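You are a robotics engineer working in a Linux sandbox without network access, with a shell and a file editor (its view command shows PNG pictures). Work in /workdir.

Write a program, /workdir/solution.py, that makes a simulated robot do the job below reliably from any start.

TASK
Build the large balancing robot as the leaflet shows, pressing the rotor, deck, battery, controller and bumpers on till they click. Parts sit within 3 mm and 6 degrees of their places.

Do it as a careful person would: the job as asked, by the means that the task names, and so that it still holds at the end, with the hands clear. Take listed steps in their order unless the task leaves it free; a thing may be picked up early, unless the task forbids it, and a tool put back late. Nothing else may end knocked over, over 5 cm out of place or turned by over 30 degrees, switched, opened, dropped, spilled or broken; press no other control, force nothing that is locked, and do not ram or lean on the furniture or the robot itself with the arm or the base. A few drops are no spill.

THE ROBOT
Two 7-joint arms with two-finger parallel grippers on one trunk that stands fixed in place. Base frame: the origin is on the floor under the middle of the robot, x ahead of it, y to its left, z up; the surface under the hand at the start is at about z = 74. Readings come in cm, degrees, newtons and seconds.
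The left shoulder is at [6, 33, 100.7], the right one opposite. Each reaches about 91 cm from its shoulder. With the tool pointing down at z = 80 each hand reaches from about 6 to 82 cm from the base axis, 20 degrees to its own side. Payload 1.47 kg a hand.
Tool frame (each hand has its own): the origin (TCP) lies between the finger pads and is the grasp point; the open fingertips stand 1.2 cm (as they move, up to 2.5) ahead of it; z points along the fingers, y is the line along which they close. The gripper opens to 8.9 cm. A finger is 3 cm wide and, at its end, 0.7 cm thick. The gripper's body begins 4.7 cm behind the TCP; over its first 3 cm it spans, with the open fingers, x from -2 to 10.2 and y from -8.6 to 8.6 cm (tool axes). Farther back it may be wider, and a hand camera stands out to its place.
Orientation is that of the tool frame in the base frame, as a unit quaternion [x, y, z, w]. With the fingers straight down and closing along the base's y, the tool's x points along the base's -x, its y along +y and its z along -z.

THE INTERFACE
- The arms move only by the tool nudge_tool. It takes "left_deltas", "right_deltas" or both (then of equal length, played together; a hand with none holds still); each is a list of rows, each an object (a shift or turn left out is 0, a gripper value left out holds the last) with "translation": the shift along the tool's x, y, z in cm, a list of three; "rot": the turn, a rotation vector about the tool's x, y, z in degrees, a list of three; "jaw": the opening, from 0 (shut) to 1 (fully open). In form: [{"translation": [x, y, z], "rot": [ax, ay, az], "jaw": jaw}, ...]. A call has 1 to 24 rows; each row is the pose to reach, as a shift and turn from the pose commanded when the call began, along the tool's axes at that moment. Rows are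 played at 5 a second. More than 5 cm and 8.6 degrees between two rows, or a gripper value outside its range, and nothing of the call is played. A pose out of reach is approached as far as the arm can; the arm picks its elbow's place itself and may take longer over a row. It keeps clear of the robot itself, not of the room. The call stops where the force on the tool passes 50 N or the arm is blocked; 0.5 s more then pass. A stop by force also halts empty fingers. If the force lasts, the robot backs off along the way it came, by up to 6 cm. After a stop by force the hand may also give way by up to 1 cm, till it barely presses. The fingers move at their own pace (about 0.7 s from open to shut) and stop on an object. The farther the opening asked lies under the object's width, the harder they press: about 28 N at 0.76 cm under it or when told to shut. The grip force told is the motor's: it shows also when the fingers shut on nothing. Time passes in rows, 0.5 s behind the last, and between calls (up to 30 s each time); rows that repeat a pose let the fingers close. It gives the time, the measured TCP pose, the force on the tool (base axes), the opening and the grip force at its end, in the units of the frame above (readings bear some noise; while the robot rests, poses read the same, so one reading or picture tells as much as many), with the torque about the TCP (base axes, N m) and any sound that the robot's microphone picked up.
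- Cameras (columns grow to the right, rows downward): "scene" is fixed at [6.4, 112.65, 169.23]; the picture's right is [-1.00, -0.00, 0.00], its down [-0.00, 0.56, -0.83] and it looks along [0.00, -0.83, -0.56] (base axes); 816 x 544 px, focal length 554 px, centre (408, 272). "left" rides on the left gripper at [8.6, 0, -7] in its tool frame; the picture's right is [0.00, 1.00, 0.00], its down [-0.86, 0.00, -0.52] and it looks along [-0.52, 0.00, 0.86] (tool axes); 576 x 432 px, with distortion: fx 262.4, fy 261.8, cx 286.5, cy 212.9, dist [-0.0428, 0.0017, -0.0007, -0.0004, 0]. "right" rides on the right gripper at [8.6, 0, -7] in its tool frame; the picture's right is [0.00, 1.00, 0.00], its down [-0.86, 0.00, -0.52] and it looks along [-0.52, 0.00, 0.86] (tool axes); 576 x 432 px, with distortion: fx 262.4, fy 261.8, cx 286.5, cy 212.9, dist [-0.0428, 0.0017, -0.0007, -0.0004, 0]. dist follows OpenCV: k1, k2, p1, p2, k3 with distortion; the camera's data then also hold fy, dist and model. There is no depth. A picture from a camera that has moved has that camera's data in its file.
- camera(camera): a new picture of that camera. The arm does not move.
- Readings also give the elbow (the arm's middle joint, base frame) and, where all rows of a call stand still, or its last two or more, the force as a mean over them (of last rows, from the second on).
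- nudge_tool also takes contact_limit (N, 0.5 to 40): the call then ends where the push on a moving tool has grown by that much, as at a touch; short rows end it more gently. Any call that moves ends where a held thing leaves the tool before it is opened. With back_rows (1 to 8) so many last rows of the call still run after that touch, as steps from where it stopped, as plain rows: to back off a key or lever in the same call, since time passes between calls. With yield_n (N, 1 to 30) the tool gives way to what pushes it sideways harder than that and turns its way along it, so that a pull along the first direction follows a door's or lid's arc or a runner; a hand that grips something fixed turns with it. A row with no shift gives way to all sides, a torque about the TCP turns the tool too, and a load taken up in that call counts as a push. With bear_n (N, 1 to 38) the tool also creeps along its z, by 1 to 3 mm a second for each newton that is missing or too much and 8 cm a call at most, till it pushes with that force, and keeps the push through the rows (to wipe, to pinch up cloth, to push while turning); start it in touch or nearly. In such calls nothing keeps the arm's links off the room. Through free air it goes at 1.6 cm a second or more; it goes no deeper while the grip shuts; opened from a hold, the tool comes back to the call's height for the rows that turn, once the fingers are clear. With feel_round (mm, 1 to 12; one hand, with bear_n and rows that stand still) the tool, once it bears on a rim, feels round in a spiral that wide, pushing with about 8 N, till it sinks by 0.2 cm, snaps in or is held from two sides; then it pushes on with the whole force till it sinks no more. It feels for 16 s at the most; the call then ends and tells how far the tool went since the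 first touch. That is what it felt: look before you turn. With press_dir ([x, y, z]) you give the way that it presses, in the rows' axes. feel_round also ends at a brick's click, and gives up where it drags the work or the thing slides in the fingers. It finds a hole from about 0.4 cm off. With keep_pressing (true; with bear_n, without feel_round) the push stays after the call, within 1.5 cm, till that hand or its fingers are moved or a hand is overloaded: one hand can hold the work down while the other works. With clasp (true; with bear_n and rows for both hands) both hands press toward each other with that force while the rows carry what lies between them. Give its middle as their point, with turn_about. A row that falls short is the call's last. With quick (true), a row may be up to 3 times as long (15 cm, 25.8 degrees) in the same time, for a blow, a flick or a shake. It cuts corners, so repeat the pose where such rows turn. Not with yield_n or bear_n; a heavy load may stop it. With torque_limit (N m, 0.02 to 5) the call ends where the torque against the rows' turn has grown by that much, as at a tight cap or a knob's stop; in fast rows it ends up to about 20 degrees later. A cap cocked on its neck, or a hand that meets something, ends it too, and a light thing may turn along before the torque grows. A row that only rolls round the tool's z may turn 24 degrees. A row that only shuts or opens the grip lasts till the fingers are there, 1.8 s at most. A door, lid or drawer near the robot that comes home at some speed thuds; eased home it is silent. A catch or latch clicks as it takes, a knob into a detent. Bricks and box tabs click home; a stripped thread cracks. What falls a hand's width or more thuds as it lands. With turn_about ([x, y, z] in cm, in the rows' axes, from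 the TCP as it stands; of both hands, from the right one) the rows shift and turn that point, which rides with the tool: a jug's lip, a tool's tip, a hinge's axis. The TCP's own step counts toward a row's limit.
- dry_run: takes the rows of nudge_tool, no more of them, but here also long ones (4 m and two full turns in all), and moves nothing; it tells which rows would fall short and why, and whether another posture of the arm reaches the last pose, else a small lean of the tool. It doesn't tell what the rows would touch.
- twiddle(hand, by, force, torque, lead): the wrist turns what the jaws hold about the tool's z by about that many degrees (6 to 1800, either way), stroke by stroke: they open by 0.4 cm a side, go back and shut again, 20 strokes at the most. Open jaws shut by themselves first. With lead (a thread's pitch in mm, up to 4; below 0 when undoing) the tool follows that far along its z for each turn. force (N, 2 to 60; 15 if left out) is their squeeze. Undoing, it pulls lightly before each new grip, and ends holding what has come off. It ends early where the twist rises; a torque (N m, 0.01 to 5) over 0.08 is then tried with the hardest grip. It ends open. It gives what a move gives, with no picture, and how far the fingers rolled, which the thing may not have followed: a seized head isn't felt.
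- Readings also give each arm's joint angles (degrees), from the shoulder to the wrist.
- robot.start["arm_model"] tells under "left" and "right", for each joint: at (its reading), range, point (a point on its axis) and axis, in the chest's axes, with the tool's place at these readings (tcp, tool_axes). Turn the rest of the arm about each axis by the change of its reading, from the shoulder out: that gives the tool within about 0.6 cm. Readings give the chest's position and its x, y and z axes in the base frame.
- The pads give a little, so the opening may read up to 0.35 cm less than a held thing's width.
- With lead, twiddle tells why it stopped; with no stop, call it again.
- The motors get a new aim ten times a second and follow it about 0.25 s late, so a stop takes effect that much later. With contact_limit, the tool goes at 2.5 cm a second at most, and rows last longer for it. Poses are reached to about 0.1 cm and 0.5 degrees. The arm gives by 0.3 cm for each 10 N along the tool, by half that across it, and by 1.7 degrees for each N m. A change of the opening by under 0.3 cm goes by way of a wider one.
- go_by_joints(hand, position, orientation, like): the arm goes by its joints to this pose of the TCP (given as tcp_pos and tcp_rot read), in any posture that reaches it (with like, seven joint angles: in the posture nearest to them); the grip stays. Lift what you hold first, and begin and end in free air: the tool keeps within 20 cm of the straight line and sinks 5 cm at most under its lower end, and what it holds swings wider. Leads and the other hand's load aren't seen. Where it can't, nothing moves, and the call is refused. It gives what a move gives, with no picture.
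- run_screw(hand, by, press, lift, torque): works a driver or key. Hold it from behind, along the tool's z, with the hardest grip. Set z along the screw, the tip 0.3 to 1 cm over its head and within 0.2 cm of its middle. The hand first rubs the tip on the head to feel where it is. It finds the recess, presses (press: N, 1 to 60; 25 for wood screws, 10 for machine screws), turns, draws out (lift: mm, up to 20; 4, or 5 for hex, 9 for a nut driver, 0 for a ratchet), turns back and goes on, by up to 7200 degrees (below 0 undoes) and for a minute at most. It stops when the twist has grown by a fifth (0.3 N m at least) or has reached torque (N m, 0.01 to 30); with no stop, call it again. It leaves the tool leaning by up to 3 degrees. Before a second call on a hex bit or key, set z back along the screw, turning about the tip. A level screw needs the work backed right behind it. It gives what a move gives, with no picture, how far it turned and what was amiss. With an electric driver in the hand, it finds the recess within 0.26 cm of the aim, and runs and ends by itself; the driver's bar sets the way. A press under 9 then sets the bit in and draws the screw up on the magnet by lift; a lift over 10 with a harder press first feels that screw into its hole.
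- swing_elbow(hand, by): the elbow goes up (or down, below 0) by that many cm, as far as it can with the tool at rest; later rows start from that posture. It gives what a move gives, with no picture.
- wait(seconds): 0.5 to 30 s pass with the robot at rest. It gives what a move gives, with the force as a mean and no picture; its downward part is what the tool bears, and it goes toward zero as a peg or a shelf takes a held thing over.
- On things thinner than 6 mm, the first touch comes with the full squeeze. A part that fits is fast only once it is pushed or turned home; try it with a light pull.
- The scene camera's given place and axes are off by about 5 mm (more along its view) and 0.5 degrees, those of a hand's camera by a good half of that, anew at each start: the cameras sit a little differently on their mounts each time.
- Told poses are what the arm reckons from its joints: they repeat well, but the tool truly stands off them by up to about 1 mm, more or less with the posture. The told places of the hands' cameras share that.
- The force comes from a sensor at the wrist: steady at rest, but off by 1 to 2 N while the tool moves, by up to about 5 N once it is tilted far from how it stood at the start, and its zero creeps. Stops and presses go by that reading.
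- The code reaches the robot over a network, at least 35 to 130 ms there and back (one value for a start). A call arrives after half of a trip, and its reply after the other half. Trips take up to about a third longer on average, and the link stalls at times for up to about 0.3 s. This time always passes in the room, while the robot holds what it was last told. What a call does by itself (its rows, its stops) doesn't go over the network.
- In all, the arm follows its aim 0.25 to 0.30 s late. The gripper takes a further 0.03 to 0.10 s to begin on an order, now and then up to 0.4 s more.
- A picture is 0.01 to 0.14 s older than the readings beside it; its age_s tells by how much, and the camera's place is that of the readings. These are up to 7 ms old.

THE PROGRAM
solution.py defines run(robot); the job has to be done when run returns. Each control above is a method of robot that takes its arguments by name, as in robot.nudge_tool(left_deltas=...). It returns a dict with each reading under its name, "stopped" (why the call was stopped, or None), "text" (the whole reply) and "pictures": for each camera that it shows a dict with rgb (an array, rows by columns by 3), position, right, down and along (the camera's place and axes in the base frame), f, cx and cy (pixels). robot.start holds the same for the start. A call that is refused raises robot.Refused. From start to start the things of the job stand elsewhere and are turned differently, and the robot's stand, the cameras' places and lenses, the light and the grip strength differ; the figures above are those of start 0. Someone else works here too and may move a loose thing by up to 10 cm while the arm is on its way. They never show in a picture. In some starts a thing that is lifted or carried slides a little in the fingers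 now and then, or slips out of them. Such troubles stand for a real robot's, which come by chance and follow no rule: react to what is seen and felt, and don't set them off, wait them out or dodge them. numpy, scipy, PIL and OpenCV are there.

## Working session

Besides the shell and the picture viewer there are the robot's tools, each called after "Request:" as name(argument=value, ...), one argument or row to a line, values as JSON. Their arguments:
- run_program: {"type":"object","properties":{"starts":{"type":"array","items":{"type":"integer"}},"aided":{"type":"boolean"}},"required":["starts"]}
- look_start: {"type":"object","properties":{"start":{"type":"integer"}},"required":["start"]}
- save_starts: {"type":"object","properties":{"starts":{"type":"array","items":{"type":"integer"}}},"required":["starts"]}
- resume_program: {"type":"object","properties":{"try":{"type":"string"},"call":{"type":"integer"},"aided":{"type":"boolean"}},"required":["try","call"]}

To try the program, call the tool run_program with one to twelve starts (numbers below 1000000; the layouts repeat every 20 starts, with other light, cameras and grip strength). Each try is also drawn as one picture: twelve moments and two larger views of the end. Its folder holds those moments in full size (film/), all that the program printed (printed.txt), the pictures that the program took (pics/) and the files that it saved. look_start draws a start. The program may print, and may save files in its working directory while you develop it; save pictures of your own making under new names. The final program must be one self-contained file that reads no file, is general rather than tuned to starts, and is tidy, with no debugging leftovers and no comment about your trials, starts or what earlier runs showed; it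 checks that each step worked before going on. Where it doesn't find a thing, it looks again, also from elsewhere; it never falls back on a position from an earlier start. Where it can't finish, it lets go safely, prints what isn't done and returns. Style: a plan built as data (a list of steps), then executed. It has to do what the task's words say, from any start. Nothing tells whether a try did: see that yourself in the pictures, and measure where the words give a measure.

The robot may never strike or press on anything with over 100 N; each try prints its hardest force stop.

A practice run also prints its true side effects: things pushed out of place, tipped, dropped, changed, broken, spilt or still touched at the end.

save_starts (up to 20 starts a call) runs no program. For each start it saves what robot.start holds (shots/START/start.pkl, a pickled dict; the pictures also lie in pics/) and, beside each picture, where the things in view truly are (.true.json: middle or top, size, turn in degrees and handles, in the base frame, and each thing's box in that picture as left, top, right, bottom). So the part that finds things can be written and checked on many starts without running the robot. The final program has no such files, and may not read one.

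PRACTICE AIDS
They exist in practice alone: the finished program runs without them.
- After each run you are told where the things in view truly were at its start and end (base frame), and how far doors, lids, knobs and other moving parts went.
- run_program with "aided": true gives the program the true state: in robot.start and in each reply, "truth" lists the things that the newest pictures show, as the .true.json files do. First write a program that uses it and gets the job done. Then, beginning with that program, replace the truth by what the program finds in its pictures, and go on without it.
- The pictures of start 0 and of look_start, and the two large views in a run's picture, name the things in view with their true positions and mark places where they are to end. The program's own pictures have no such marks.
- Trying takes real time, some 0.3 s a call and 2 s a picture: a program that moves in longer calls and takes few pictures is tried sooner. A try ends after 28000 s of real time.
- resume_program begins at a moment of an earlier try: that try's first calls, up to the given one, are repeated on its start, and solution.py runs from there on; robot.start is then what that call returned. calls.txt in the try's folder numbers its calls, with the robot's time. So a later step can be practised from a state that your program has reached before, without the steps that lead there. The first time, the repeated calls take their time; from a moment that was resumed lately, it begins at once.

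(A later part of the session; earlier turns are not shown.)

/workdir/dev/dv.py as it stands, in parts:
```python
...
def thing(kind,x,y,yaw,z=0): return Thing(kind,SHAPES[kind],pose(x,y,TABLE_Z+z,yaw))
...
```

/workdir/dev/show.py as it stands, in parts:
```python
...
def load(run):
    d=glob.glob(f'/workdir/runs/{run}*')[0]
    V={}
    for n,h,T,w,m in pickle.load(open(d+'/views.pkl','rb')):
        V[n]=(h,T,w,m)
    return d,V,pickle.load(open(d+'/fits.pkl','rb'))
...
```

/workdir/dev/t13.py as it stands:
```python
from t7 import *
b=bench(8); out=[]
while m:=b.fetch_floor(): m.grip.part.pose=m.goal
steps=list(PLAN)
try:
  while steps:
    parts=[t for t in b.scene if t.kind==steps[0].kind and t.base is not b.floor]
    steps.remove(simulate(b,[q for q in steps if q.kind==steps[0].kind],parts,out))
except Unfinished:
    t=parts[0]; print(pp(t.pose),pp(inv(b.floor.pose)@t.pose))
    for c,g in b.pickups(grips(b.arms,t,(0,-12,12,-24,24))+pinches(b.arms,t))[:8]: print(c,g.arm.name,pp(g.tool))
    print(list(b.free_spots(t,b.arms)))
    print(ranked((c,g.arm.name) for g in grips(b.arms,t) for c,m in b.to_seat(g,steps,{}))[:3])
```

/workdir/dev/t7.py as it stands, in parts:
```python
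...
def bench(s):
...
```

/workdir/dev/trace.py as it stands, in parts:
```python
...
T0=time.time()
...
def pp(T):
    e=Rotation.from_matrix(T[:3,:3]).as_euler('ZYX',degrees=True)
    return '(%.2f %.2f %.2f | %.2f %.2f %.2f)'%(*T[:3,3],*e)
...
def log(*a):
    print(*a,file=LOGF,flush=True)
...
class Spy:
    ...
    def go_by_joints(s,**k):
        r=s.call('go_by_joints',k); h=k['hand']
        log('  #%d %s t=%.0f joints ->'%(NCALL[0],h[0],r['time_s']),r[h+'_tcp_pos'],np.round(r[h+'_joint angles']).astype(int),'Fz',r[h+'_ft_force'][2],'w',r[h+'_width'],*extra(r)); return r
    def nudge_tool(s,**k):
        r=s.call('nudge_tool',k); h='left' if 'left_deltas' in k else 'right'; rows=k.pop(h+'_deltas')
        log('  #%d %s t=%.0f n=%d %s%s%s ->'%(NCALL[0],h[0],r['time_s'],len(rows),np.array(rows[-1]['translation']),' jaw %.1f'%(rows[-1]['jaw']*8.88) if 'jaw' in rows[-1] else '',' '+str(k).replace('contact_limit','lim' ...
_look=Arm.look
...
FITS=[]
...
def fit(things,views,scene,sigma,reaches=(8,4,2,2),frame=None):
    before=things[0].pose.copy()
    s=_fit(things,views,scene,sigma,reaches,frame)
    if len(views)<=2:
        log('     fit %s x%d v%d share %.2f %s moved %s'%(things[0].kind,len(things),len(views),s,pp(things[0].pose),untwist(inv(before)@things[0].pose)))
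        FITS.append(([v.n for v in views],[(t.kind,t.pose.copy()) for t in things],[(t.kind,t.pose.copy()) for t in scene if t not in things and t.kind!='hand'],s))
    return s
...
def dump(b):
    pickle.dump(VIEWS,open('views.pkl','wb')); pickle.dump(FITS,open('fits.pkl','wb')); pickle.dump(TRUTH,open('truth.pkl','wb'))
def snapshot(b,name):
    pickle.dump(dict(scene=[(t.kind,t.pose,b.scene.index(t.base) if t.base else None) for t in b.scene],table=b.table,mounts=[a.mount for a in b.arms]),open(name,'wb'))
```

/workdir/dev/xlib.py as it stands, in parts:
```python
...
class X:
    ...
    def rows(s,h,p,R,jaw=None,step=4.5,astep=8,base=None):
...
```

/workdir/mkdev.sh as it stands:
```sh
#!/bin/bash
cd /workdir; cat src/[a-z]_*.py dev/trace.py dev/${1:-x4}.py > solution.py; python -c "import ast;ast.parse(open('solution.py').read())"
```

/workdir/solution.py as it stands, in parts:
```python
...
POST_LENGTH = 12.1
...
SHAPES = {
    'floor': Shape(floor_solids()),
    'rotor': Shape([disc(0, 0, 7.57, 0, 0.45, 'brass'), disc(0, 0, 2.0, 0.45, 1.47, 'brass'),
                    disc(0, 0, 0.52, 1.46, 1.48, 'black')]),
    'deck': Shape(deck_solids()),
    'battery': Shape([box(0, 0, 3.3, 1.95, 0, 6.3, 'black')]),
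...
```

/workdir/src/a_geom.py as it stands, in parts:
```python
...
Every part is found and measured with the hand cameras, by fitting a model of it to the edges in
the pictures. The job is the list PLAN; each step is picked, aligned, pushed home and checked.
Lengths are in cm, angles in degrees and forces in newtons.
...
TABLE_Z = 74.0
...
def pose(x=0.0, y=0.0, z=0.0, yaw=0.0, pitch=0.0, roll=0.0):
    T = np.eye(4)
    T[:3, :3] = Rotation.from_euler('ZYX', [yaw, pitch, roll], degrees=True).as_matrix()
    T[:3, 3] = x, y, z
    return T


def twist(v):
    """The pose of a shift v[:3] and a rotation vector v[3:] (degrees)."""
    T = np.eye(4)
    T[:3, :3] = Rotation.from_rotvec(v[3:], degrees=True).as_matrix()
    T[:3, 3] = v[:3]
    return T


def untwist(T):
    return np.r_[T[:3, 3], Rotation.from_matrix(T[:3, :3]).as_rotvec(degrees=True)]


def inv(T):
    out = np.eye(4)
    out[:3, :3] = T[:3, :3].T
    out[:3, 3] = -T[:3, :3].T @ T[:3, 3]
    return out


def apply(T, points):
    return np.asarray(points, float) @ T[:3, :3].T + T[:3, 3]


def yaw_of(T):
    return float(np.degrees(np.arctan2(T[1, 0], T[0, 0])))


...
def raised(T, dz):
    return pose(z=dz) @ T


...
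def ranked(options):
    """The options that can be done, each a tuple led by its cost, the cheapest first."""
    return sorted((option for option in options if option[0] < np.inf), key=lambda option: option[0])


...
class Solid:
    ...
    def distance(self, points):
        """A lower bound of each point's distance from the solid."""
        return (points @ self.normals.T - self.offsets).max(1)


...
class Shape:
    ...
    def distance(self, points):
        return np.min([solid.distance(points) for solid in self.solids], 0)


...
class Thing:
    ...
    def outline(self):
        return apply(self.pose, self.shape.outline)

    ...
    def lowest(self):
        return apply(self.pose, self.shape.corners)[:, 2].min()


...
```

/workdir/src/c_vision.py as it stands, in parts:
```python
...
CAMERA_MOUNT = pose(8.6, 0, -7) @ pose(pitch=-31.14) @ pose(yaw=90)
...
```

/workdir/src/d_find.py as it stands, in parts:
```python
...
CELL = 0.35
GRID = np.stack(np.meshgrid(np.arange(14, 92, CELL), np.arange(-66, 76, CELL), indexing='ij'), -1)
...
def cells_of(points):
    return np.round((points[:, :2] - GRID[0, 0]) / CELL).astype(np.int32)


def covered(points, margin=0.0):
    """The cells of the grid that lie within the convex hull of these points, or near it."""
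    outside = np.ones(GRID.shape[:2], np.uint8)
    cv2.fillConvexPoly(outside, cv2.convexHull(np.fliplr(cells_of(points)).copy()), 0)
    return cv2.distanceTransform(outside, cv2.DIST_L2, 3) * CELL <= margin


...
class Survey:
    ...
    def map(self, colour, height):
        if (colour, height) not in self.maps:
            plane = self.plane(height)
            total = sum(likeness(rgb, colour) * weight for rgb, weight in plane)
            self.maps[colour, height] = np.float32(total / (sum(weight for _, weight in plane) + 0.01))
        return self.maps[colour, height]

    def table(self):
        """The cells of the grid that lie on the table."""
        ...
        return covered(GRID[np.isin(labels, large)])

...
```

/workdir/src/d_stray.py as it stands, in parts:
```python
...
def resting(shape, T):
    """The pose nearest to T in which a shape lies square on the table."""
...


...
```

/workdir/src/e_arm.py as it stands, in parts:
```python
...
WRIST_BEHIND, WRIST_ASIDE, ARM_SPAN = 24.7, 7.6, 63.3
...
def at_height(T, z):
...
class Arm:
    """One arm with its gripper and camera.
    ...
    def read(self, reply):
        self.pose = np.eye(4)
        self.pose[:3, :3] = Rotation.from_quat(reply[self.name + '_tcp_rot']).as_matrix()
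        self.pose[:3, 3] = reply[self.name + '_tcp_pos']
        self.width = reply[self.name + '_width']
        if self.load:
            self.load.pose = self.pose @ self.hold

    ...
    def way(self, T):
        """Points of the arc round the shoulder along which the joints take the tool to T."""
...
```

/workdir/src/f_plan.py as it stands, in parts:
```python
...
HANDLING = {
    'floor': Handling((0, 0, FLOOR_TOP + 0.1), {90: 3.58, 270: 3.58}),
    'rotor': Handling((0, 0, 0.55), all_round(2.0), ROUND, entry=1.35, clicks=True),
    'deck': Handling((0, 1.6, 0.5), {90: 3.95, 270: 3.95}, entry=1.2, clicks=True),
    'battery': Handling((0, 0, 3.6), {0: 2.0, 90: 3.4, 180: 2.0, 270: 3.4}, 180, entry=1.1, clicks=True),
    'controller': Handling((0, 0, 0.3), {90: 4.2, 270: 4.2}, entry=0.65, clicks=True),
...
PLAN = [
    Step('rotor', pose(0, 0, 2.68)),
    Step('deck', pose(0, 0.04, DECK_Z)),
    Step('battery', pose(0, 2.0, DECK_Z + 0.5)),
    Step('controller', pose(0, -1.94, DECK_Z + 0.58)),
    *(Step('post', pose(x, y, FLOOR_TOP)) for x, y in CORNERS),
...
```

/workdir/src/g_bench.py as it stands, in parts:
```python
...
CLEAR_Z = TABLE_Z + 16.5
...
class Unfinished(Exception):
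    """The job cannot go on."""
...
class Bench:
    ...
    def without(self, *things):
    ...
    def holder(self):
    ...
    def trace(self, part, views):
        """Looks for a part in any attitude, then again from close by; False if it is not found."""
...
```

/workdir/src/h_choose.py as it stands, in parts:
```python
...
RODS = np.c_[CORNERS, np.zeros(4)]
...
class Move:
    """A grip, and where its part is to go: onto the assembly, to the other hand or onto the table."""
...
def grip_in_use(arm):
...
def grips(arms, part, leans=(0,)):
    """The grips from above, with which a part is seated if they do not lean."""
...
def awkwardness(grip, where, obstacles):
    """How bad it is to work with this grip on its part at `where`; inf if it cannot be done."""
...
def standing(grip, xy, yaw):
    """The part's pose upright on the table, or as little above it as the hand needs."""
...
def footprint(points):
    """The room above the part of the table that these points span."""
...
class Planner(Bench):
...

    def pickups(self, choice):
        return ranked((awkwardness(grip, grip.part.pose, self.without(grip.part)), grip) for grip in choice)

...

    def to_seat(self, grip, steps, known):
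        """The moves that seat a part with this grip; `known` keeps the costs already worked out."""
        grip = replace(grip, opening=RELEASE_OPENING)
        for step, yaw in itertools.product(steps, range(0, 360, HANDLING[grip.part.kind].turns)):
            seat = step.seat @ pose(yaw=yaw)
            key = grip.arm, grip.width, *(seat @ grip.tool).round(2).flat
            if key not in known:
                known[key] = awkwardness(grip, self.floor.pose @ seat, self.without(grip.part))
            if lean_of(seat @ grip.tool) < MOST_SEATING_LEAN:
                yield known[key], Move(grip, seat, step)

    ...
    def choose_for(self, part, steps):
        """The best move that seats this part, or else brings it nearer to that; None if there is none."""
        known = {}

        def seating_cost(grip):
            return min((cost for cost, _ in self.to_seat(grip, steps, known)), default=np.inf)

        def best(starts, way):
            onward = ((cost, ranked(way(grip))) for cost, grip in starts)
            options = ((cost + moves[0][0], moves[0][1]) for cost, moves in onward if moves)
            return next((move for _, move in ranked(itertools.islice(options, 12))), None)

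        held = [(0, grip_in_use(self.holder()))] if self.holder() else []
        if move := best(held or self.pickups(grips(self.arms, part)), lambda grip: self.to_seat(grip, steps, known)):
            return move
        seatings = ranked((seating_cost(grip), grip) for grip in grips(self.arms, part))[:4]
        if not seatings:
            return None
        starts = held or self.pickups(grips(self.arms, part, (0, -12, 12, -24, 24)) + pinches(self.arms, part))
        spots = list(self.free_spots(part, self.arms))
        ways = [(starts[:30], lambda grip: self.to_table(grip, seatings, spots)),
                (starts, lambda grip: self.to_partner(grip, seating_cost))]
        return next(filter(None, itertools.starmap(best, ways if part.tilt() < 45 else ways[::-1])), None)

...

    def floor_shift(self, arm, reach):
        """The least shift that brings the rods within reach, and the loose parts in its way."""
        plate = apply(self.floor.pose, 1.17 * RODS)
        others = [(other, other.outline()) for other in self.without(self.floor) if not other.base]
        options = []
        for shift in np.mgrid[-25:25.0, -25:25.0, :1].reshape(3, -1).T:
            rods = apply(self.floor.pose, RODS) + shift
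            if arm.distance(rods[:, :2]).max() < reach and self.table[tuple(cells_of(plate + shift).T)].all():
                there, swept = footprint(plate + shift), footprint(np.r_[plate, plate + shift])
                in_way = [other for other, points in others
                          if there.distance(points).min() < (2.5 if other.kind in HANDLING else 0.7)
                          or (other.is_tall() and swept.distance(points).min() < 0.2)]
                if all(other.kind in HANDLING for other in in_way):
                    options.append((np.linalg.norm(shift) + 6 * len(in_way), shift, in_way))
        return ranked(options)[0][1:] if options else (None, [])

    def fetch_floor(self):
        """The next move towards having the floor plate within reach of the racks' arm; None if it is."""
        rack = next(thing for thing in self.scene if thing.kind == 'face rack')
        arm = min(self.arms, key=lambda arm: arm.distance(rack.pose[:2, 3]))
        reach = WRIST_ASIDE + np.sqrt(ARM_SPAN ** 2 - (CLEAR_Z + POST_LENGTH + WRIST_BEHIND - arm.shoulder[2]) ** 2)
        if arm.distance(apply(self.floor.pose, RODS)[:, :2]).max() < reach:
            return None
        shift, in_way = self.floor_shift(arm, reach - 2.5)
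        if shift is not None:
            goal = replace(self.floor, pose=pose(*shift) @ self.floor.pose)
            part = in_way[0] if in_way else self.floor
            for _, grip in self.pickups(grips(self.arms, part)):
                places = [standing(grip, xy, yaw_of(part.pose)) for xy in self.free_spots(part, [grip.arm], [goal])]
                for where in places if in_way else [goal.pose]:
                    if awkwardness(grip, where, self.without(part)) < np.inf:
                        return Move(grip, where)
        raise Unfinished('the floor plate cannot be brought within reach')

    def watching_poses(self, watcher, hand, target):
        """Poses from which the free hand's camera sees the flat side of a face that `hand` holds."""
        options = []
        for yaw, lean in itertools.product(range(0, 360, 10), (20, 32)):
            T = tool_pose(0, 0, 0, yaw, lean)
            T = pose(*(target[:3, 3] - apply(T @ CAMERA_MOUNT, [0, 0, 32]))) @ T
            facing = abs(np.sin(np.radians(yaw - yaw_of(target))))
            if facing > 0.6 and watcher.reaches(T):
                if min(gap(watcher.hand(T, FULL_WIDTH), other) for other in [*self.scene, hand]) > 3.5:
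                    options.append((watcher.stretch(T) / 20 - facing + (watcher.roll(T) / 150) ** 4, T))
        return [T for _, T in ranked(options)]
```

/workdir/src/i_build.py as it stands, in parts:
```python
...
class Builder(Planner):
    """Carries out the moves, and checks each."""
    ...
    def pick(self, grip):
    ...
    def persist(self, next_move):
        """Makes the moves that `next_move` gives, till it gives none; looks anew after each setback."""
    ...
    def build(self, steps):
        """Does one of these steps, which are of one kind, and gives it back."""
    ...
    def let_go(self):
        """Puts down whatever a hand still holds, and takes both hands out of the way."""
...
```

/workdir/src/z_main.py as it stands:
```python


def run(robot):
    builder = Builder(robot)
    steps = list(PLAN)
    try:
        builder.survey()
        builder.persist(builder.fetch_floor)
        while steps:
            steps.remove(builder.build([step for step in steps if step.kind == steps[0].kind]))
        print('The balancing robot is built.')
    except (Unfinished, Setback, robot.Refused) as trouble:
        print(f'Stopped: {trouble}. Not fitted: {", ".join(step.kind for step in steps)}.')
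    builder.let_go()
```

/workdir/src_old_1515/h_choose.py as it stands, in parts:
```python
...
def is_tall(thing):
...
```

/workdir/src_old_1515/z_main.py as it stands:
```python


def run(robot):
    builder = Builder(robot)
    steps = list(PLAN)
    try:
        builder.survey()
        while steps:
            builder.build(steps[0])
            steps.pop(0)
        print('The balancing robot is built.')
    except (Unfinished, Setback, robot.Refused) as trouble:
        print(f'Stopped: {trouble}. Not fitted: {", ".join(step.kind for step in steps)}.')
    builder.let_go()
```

```bash
cd /workdir; python - <<'E'
p='/workdir/src/h_choose.py'; s=open(p).read()
i=s.index('    def pickups('); j=s.index('    def to_seat(')
s=s[:i]+'''    def pickups(self, choice, also=()):
        return ranked((awkwardness(grip, grip.part.pose, [*self.without(grip.part), *also]), grip) for grip in choice)

    def free_spots(self, part, arms, also=()):
        """A few places on the table with room for a part, in reach of these arms and near the assembly."""
        free = self.table.copy()
        for other in [*self.without(part), *also]:
            free &= ~covered(other.outline(), 3.0 * other.is_tall())
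        room = cv2.distanceTransform(np.uint8(free), cv2.DIST_L2, 5) * CELL - np.hypot(*part.shape.corners.T[:2]).max()
        merit = np.minimum(room, 4) - np.linalg.norm(GRID - self.floor.pose[:2, 3], axis=-1) / 20
        usable = np.all([room > 0.5, *(np.abs(arm.distance(GRID) - 45) < 17 for arm in arms)], 0)
        spots = []
        while usable.any() and len(spots) < 6:
            spots.append(GRID[usable][merit[usable].argmax()])
            usable &= np.linalg.norm(GRID - spots[-1], axis=-1) > 4
        return spots

'''+s[j:]
s=s.replace("spots = list(self.free_spots(part, self.arms))","spots = self.free_spots(part, self.arms)")
i=s.index('    def floor_shift('); j=s.index('    def watching_poses')
s=s[:i]+'''    def floor_shift(self):
        """The least shift that brings the rods within reach of the racks' arm, and the loose parts in its way."""
        rack = next(thing for thing in self.scene if thing.kind == 'face rack')
        arm = min(self.arms, key=lambda arm: arm.distance(rack.pose[:2, 3]))
        reach = WRIST_ASIDE + np.sqrt(ARM_SPAN ** 2 - (CLEAR_Z + POST_LENGTH + WRIST_BEHIND - arm.shoulder[2]) ** 2)
        rods, plate = apply(self.floor.pose, RODS), apply(self.floor.pose, 1.17 * RODS)
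        if arm.distance(rods[:, :2]).max() < reach:
            return np.zeros(3), []
        others = [(other, other.outline()) for other in self.without(self.floor) if not other.base]
        options = []
        for shift in np.mgrid[-25:25.0, -25:25.0, :1].reshape(3, -1).T:
            if arm.distance((rods + shift)[:, :2]).max() < reach - 2.5 and self.table[tuple(cells_of(plate + shift).T)].all():
                there, swept = footprint(plate + shift), footprint(np.r_[plate, plate + shift])
                in_way = [other for other, points in others
                          if there.distance(points).min() < (2.5 if other.kind in HANDLING else 0.7)
                          or (other.is_tall() and swept.distance(points).min() < 0.2)]
                if all(other.kind in HANDLING for other in in_way):
                    options.append((np.linalg.norm(shift) + 6 * len(in_way), shift, in_way))
        if not options:
            raise Unfinished('the floor plate cannot be brought within reach')
        return ranked(options)[0][1:]

    def make_room(self):
        """The next move towards a floor plate within reach that will hem no part in; None if there is none."""
        shift, in_way = self.floor_shift()
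        goal = pose(*shift) @ self.floor.pose
        built = [Thing(step.kind, SHAPES[step.kind], goal @ step.seat) for step in PLAN]
        hemmed_in = [part for part in self.scene if part.kind == PLAN[-1].kind
                     and not self.pickups(grips(self.arms, part), built)]
        for part in in_way + [self.floor] * int(shift.any()) + hemmed_in:
            held = [(0, grip_in_use(arm)) for arm in self.arms if arm.load is part]
            for _, grip in held if self.holder() else self.pickups(grips(self.arms, part)):
                places = [standing(grip, xy, yaw_of(part.pose)) for xy in self.free_spots(part, [grip.arm], built)]
                for where in [goal] if part is self.floor else places:
                    if awkwardness(grip, where, self.without(part)) < np.inf:
                        return Move(grip, where)
        return None

'''+s[j:]
open(p,'w').write(s)
E
sed -i 's/fetch_floor/make_room/' src/z_main.py dev/t7.py dev/t13.py
cd dev; python t7.py $(seq 0 2 19) > /tmp/a0.txt 2>&1 & cd /workdir/dev; python t7.py $(seq 1 2 19) > /tmp/a1.txt 2>&1; wait; sort -n /tmp/a0.txt /tmp/a1.txt | sed -E 's/ (po|dr|pl):l[0-9w]+//g'
```

```text
0 6s ro:r2 de:r2 ba:r2 co:r3 to:r1 bu:r6 bu:r6 bu:r6 RELAY[bum r lean0/0 [ 68. -30.]->[50.  -9.7  0. ]] bu:l6
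1 7s SHIFT[floor l [61. 20.]->[52. 18.]] ro:l2 RELAY[dec r lean0/0 [ 58. -29.]->[41.3 -0.2  0. ]] de:l2 ba:l1 co:r5 to:l1 RELAY[bum r lean12/12 [ 74. -10.]->[56.7  2.2  0. ]] bu:l6 RELAY[bum r lean12/12 [72. -3.]->[56.7  2.2  0. ]] bu:l6
2 5s ro:r2 de:l2 ba:r2 RELAY[con r lean0/0 [ 37. -31.]->[53.9  2.6  0. ]] co:l3 to:r1 bu:r6 bu:r6 bu:r8 bu:r9
3 6s SHIFT[rotor r [45.  5.]->[ 45. -13.]] SHIFT[bumper l [42. -3.]->[43. 20.]] SHIFT[floor l [63.  1.]->[51.  4.]] ro:r1 de:r2 ba:r1 co:r3 to:r1 bu:r6 bu:r6 bu:r6 bu:l6
4 4s ro:r2 de:l2 ba:r2 co:r4 to:r1 bu:r7 RELAY[bum r lean12/12 [ 78. -19.]->[50.4 -4.4  0. ]] bu:l6
5 2s ro:r1 de:r2 ba:l1 co:r3 to:r1 bu:r6 bu:r6 bu:r7 bu:r7
6 4s ro:r2 de:r2 ba:l1 co:r5 to:r1 bu:r6 bu:r6 bu:l6 bu:l7
7 2s ro:r2 de:l2 ba:r2 co:r3 to:r1 bu:r6 bu:r7
8 5s SHIFT[bumper l [46.  6.]->[40.  4.]] SHIFT[floor l [59.  7.]->[55. 10.]] ro:l2 de:l5 ba:r2 co:l4 to:r2 bu:r6 bu:r7 bu:r7 bu:l7
9 2s ro:r1 de:r2 ba:r1 co:r3 to:r1 bu:r6 bu:r6
10 4s ro:l3 de:r3 ba:r2 RELAY[con r lean15/15 [ 25. -33.]->[27.6 12.7  0. ]] co:l3 to:l1 bu:r6 bu:r7
11 3s SHIFT[bumper r [35. -2.]->[ 52. -14.]] ro:l3 de:r2 ba:r1 co:r3 to:r1 bu:r6 bu:r6
12 8s SHIFT[floor l [63.  5.]->[54.  8.]] ro:r2 de:r3 ba:l1 co:r4 to:r2 bu:r6 bu:r6 RELAY[bum r lean0/0 [ 64. -42.]->[43.7 -3.4  0. ]] bu:l6 RELAY[bum r lean0/0 [ 60. -46.]->[43.7 -3.4  0. ]] bu:l7
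13 4s SHIFT[bumper r [ 40. -11.]->[ 53. -14.]] ro:r1 de:r2 ba:r1 co:r4 to:r1 bu:r6 bu:r6 bu:r7 bu:l14
14 2s ro:l2 de:r3 ba:r2 co:r5 to:l1 bu:r6 bu:r7
15 2s ro:l2 de:r3 ba:r2 co:r4 to:r1 bu:r6 bu:l6
16 2s ro:l1 de:r3 ba:r2 co:r5 to:r1 bu:r6 bu:r7
17 2s ro:r2 de:r2 ba:r1 co:r4 to:r1 bu:r6 bu:r6
18 2s ro:l2 de:r3 ba:r2 co:r5 to:r2 bu:r7 bu:l7
19 7s ro:l2 RELAY[dec r lean0/0 [ 46. -30.]->[47.2 -5.5  0. ]] de:l2 ba:l1 RELAY[con r lean0/0 [ 57. -16.]->[42.7 16.9  0. ]] co:l3 to:l2 bu:l7 RELAY[bum r lean0/0 [ 67. -21.]->[44.1 15.9  0. ]] bu:l6
```

```bash
cd /workdir; python - <<'E'
p='/workdir/src/h_choose.py'; s=open(p).read()
s=s.replace('''        goal = pose(*shift) @ self.floor.pose
''','''        goal = at_height(pose(*shift) @ self.floor.pose, TABLE_Z)
''')
s=s.replace('''        for part in in_way + [self.floor] * int(shift.any()) + hemmed_in:
            held = [(0, grip_in_use(arm)) for arm in self.arms if arm.load is part]
            for _, grip in held if self.holder() else self.pickups(grips(self.arms, part)):
                places = [standing(grip, xy, yaw_of(part.pose)) for xy in self.free_spots(part, [grip.arm], built)]
                for where in [goal] if part is self.floor else places:
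                    if awkwardness(grip, where, self.without(part)) < np.inf:
                        return Move(grip, where)
        return None
''','''        parts = in_way or ([self.floor] if shift.any() else hemmed_in)
        for _, grip in self.held() or self.pickups([grip for part in parts for grip in grips(self.arms, part)]):
            part = grip.part
            places = [standing(grip, xy, yaw_of(part.pose)) for xy in self.free_spots(part, [grip.arm], built)]
            for where in [goal] if part is self.floor else places:
                if awkwardness(grip, where, self.without(part)) < np.inf:
                    return Move(grip, where)
        return None
''')
s=s.replace('''        held = [(0, grip_in_use(self.holder()))] if self.holder() else []
''','''        held = self.held()
''')
s=s.replace('''    def free_spots(''','''    def held(self):
        """The grip that a hand has already, as a pickup that costs nothing."""
        return [(0, grip_in_use(arm)) for arm in self.arms if arm.load]

    def free_spots(''',1)
open(p,'w').write(s)
E
cat > dev/x4.py <<'E'

_co=Builder.carry_out
def carry_out(self,m):
    g=m.grip
    log('== MOVE',g.part.kind,g.arm.name,'from',pp(g.part.pose),'grip',pp(g.tool),'w',g.width,'seat' if m.step else 'pass' if m.taker else 'spot',pp(m.goal),'real %.0f'%(time.time()-T0))
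    try: _co(self,m)
    except Exception as e:
        log('!! ',type(e).__name__,e); raise
    finally:
        dump(self); snapshot(self,'scene_%04d.pkl'%NCALL[0])
Builder.carry_out=carry_out
_mh=Builder.measure_hold
def measure_hold(self,arm,views):
    QUIET[0]=True; g0=arm.gripped; t0=time.time(); n0=len(FITS)
    HOLDS.append(dict(views=[(v.n,v.pose.copy()) for v in views],kind=arm.load.kind,gripped=g0,hold=arm.hold,width=arm.held_width,scene=[(t.kind,t.pose.copy()) for t in self.without(arm.load)],partner=(arm.partner.pose.copy(),arm.partner.width),own=(arm.pose.copy(),arm.width)))
    r=_mh(self,arm,views); QUIET[0]=False
    sh=[f[3] for f in FITS[n0:]]; del FITS[n0+1:]
    FITS[n0]=(FITS[n0][0],[(arm.load.kind,views[0].tool@arm.hold)],FITS[n0][2],sh[0])
    log('     hold',r,'%.1fs'%(time.time()-t0),'shares',np.array([sh[0],max(sh)]),'SLID' if arm.gripped is not g0 else '','vs gripped',untwist(arm.hold@inv(g0)),'foot',arm.hold[:3,3]-g0[:3,3])
    return r
Builder.measure_hold=measure_hold
_loc=locate
def locate(thing,guesses,views,others):
    QUIET[0]=True; n0=len(FITS); T,s=_loc(thing,guesses,views,others); QUIET[0]=False; del FITS[n0:]
    FITS.append(([v.n for v in views],[(thing.kind,T)],[(t.kind,t.pose.copy()) for t in others],s))
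    log('  LOCATE',thing.kind,'share %.2f'%s,pp(T),'middle',apply(T,thing.shape.middle),'views',[v.n for v in views]); return T,s
_run=run
_init=Builder.__init__
B=[None]
def init(self,robot): _init(self,robot); B[0]=self
Builder.__init__=init
_sv=Builder.survey
def survey(self):
    _sv(self)
    for a in self.arms: log('mount',a.name,untwist(a.mount))
    snapshot(self,'scene.pkl'); log('real %.0f'%(time.time()-T0))
Builder.survey=survey
def run(robot):
    try: _run(Spy(robot))
    finally:
        dump(B[0]); log('END real %.0f'%(time.time()-T0), 'floor',pp(B[0].floor.pose) if B[0].floor else None)
E
python - <<'E'
p='/workdir/dev/trace.py'; s=open(p).read()
s=s.replace("FITS=[]\n","FITS=[]; HOLDS=[]; QUIET=[False]\n")
s=s.replace("""    if len(views)<=2:
        log(""","""    if len(views)<=2 or QUIET[0]:
        if not QUIET[0]: log(""")
s=s.replace("pickle.dump(TRUTH,open('truth.pkl','wb'))","pickle.dump(TRUTH,open('truth.pkl','wb')); pickle.dump(HOLDS,open('holds.pkl','wb'))")
s=s.replace("r[h+'_tcp_pos'],'F',r[h+'_ft_force'],'w'","r[h+'_tcp_pos'],'F',r[h+'_ft_force'],'w'")
open(p,'w').write(s)
E
cat > dev/mock.py <<'E'
# smoke test: a kinematic mock robot with no physics; pictures are blank and fits are stubbed
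from t7 import *
class Mock:
    class Refused(Exception): pass
    def __init__(s,start): s.start=start; s.T={h:Arm(s,h).pose for h in('left','right')}; s.w={'left':8.88,'right':8.88}; s.n=0
    def reply(s,stopped=None,text=''):
        s.n+=1; r=dict(stopped=stopped,text=text)
        for h,T in s.T.items(): r[h+'_tcp_pos']=T[:3,3].tolist(); r[h+'_tcp_rot']=Rotation.from_matrix(T[:3,:3]).as_quat().tolist(); r[h+'_width']=s.w[h]
        return r
    def camera(s,camera):
        C=s.T[camera]@CAMERA_MOUNT; p=dict(s.start['pictures'][camera]); p.update(right=C[:3,0],down=C[:3,1],along=C[:3,2]); return dict(pictures={camera:p})
    def go_by_joints(s,hand,position,orientation,like):
        T=np.eye(4); T[:3,:3]=Rotation.from_quat(orientation).as_matrix(); T[:3,3]=position; s.T[hand]=T; return s.reply()
    def nudge_tool(s,left_deltas=None,right_deltas=None,**k):
        h='left' if left_deltas else 'right'; rows=left_deltas or right_deltas; assert len(rows)<=24; r=rows[-1]
        s.T[h]=s.T[h]@twist(np.r_[r['translation'],r['rot']])
        if 'jaw' in r: s.w[h]=r['jaw']*8.88 or s.expect
        a=s.b.arms[h=='left']
        if a.load and s.seat is not None and 'contact_limit' in k:
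            d=(s.b.floor.pose@s.seat)[2,3]-(s.T[h]@a.hold)[2,3]
            if d>0: s.T[h]=raised(s.T[h],d); return s.reply('contact','heard: snap')
        return s.reply()
import dv
G=Builder.pick.__globals__
G['fit']=lambda *a,**k:0.95
for st in map(int,sys.argv[1:]):
    b0=bench(st); m=Mock(b0.arms[0].robot.start); b=Builder(m); b.scene,b.table,b.floor=b0.scene,b0.table,b0.floor; m.b=b; m.seat=None
    co=Builder.close_on; ins=Builder.insert
    def close_on(grip,where): m.expect=grip.width; return co(b,grip,where)
    def insert(arm,seat): m.seat=seat; ins(b,arm,seat); m.seat=None
    b.close_on=close_on; b.insert=insert
    if st==5:
        t=[t for t in b.scene if t.kind=='battery'][0]; t.pose=resting(t.shape,t.pose@pose(roll=90))
    b.persist(b.make_room); steps=list(PLAN)
    while steps: steps.remove(b.build([q for q in steps if q.kind==steps[0].kind]))
    b.let_go(); print(st,'calls',m.n)
E
cd dev; time python mock.py 3 5
```

```text
Setback: the rotor may not stand upright.
Setback: the bumper may not stand upright.
Setback: the floor may not stand upright.Traceback (most recent call last):
  File "/workdir/dev/mock.py", line 35, in <module>
    while steps: steps.remove(b.build([q for q in steps if q.kind==steps[0].kind]))
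                              ~~~~~~~^^^^^^^^^^^^^^^^^^^^^^^^^^^^^^^^^^^^^^^^^^^^^
  File "src", line 1795, in build
  File "src", line 1766, in persist
  File "src", line 1791, in next_move
  File "src", line 1484, in choose
dv.Unfinished: no hand can bring a bumper to its seat

real	0m31.852s
user	0m44.664s
sys	0m0.762s
```

```bash
cd /workdir/dev; python - <<'E'
p='mock.py'; s=open(p).read()
s=s.replace("""        return s.reply()
import dv""","""        if a.load and 'contact_limit' in k:
            d=74-replace(a.load,pose=s.T[h]@a.hold).lowest()
            if d>0: s.T[h]=raised(s.T[h],d); return s.reply('contact')
        return s.reply()
import dv""")
open(p,'w').write(s)
E
time python mock.py 3 5; cd ..; wc -l src/*.py | tail -1; ./mkdev.sh x4
```

```text
3 calls 333
5 calls 300
 1824 total
real	0m14.556s
user	0m15.218s
sys	0m0.095s
```

Request:
run_program(
  starts=[3,13,0],
  aided=true,
)

```text
start 3: the program ran to its end; ended at 1286 s after 582 calls; force stops 0; side effects: none; picture: runs/017_start3/film.png
truly, at the start (base frame, cm): cube floor plate middle [63.1, 0.9, 81.5], turned -100.0 degrees; slotted post middle [53.1, 15.3, 81.4], turned -88.0 degrees; slotted post middle [57.7, 15.4, 81.4], turned -88.0 degrees; slotted post middle [62.3, 15.6, 81.4], turned -88.0 degrees; slotted post middle [66.9, 15.8, 81.4], turned -88.0 degrees; plain face middle [48.9, 30.7, 81.2], turned -62.0 degrees; plain face middle [53.9, 33.3, 81.2], turned -62.0 degrees; blue drive face middle [58.1, 35.5, 81.2], turned -62.0 degrees; blue drive face middle [63.1, 38.2, 81.2], turned -62.0 degrees; cube top plate middle [59.4, -19.9, 74.9], turned 136.0 degrees; brass rotor middle [44.7, 5.5, 74.7], turned 19.0 degrees; orange deck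 middle [62.6, -51.6, 74.8], turned -123.0 degrees; black battery middle [37.3, -38.2, 77.2], turned 19.0 degrees; green controller middle [41.5, -29.6, 75.0], turned -156.0 degrees; round bumper middle [42.1, -3.4, 74.7], turned 93.0 degrees; round bumper middle [53.6, -39.8, 74.7], turned 18.0 degrees
truly, at the end (base frame, cm): cube floor plate middle [51.3, 4.0, 81.5], turned -100.0 degrees; slotted post middle [58.8, 9.3, 81.6], turned 168.0 degrees; slotted post middle [56.5, -3.5, 81.6], turned -104.0 degrees; slotted post middle [46.0, 11.6, 81.6], turned 170.0 degrees; slotted post middle [43.7, -1.2, 81.6], turned 166.0 degrees; plain face middle [44.9, 5.2, 81.6], turned -100.0 degrees; plain face middle [52.4, 10.5, 81.6], turned -10.0 degrees; blue drive face middle [57.0, 3.1, 81.6], turned -100.0 degrees; blue drive face middle [50.3, -1.7, 81.6], turned 170.0 degrees; cube top plate middle [51.3, 4.0, 88.6], turned 170.0 degrees; brass rotor middle [51.3, 4.1, 77.4], turned 13.0 degrees; orange deck middle [51.3, 4.0, 79.6], turned -101.0 degrees; black battery middle [53.2, 3.7, 82.5], turned 80.0 degrees; green controller middle [49.4, 4.4, 80.4], turned -101.0 degrees; round bumper middle [58.8, 9.3, 88.9], turned -171.0 degrees; round bumper middle [56.5, -3.5, 88.9], turned -155.0 degrees
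Setback: the bumper may not stand upright.
Setback: the drive face does not seem to sit in its seat.
Setback: the bumper has turned in the fingers.
Setback: the bumper has turned in the fingers.
Setback: the bumper may not stand upright.
Setback: the bumper has turned in the fingers.
Setback: the bumper may not stand upright.
The balancing robot is built.

start 13: the program ran to its end; ended at 1252 s after 550 calls; force stops 0; side effects: none; picture: runs/017_start13/film.png
truly, at the start (base frame, cm): cube floor plate middle [45.3, 2.2, 81.5], turned 180.0 degrees; slotted post middle [31.5, 16.5, 81.4], turned -97.0 degrees; slotted post middle [36.1, 15.9, 81.4], turned -97.0 degrees; slotted post middle [40.6, 15.3, 81.4], turned -97.0 degrees; slotted post middle [45.2, 14.7, 81.4], turned -97.0 degrees; plain face middle [26.8, 28.6, 81.2], turned -88.0 degrees; plain face middle [32.4, 28.8, 81.2], turned -88.0 degrees; blue drive face middle [37.3, 28.9, 81.2], turned -88.0 degrees; blue drive face middle [42.9, 29.1, 81.2], turned -88.0 degrees; cube top plate middle [44.9, -23.8, 74.9], turned -25.0 degrees; brass rotor middle [26.3, -21.1, 74.7], turned -85.0 degrees; orange deck middle [28.2, -32.5, 74.8], turned 105.0 degrees; black battery middle [51.8, -45.2, 77.2], turned 98.0 degrees; green controller middle [27.8, -1.2, 75.0], turned -149.0 degrees; round bumper middle [39.8, -11.3, 74.7], turned 94.0 degrees; round bumper middle [37.5, -43.4, 74.7], turned 89.0 degrees
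truly, at the end (base frame, cm): cube floor plate middle [45.3, 2.2, 81.5], turned 179.0 degrees; slotted post middle [38.9, 8.7, 81.6], turned -90.0 degrees; slotted post middle [38.7, -4.3, 81.6], turned -92.0 degrees; slotted post middle [51.7, -4.5, 81.6], turned 0.0 degrees; slotted post middle [51.9, 8.5, 81.7], turned -90.0 degrees; plain face middle [51.8, 2.0, 81.6], turned -91.0 degrees; plain face middle [45.4, 8.6, 81.6], turned -1.0 degrees; blue drive face middle [45.2, -3.7, 81.6], turned 179.0 degrees; blue drive face middle [39.5, 2.2, 81.6], turned 89.0 degrees; cube top plate middle [45.3, 2.2, 88.7], turned -1.0 degrees; brass rotor middle [45.2, 2.1, 77.4], turned -159.0 degrees; orange deck middle [45.3, 2.1, 79.6], turned 179.0 degrees; black battery middle [45.2, 0.2, 82.5], turned 180.0 degrees; green controller middle [45.3, 4.1, 80.4], turned 180.0 degrees; round bumper middle [38.9, 8.7, 88.9], turned 98.0 degrees; round bumper middle [51.7, -4.4, 88.9], turned -31.0 degrees
Setback: the drive face does not seem to sit in its seat.
Setback: the bumper has turned in the fingers.
Setback: the bumper may not stand upright.
Setback: the bumper has turned in the fingers.
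Setback: the bumper may not stand upright.
Setback: the left arm did not get where it was sent.
Setback: the bumper has turned in the fingers.
Setback: the bumper has turned in the fingers.
Setback: the bumper has turned in the fingers.
The balancing robot is built.

start 0: the program ran to its end; ended at 1158 s after 519 calls; force stops 0; side effects: none; picture: runs/017_start0/film.png
truly, at the start (base frame, cm): cube floor plate middle [53.2, 5.8, 81.5], turned -97.0 degrees; slotted post middle [43.0, 18.3, 81.4], turned -90.0 degrees; slotted post middle [47.6, 18.3, 81.4], turned -90.0 degrees; slotted post middle [52.2, 18.3, 81.4], turned -90.0 degrees; slotted post middle [56.8, 18.3, 81.4], turned -90.0 degrees; plain face middle [39.2, 33.2, 81.2], turned -65.0 degrees; plain face middle [44.2, 35.6, 81.2], turned -65.0 degrees; blue drive face middle [48.6, 37.6, 81.2], turned -65.0 degrees; blue drive face middle [53.7, 39.9, 81.2], turned -65.0 degrees; cube top plate middle [51.8, -17.3, 74.9], turned -178.0 degrees; brass rotor middle [35.2, -8.0, 74.7], turned 114.0 degrees; orange deck middle [30.6, -22.0, 74.8], turned -85.0 degrees; black battery middle [52.5, -41.7, 77.2], turned -174.0 degrees; green controller middle [34.7, -30.5, 75.0], turned -156.0 degrees; round bumper middle [42.4, -29.0, 74.7], turned 125.0 degrees; round bumper middle [67.6, -30.2, 74.7], turned 163.0 degrees
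truly, at the end (base frame, cm): cube floor plate middle [53.1, 5.6, 81.5], turned -96.0 degrees; slotted post middle [60.2, 11.4, 81.6], turned 174.0 degrees; slotted post middle [58.8, -1.5, 81.6], turned 84.0 degrees; slotted post middle [47.3, 12.8, 81.6], turned 173.0 degrees; slotted post middle [45.9, -0.1, 81.6], turned 174.0 degrees; plain face middle [53.8, 12.1, 81.6], turned -6.0 degrees; plain face middle [46.6, 6.3, 81.6], turned -96.0 degrees; blue drive face middle [58.8, 5.0, 81.6], turned -96.0 degrees; blue drive face middle [52.4, -0.1, 81.6], turned 174.0 degrees; cube top plate middle [53.0, 5.6, 88.6], turned 174.0 degrees; orange deck middle [53.1, 5.6, 79.6], turned -96.0 degrees; black battery middle [55.0, 5.6, 82.6], turned -96.0 degrees; green controller middle [51.2, 5.8, 80.4], turned -96.0 degrees; round bumper middle [60.2, 11.4, 88.9], turned 50.0 degrees; round bumper middle [58.8, -1.6, 88.9], turned -102.0 degrees; round bumper middle [45.9, -0.1, 88.9], turned -66.0 degrees
Setback: the drive face does not seem to sit in its seat.
Setback: the bumper has turned in the fingers.
Setback: the bumper has turned in the fingers.
Setback: the bumper may not stand upright.
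Setback: the bumper has turned in the fingers.
Setback: the bumper has turned in the fingers.
The balancing robot is built.
```

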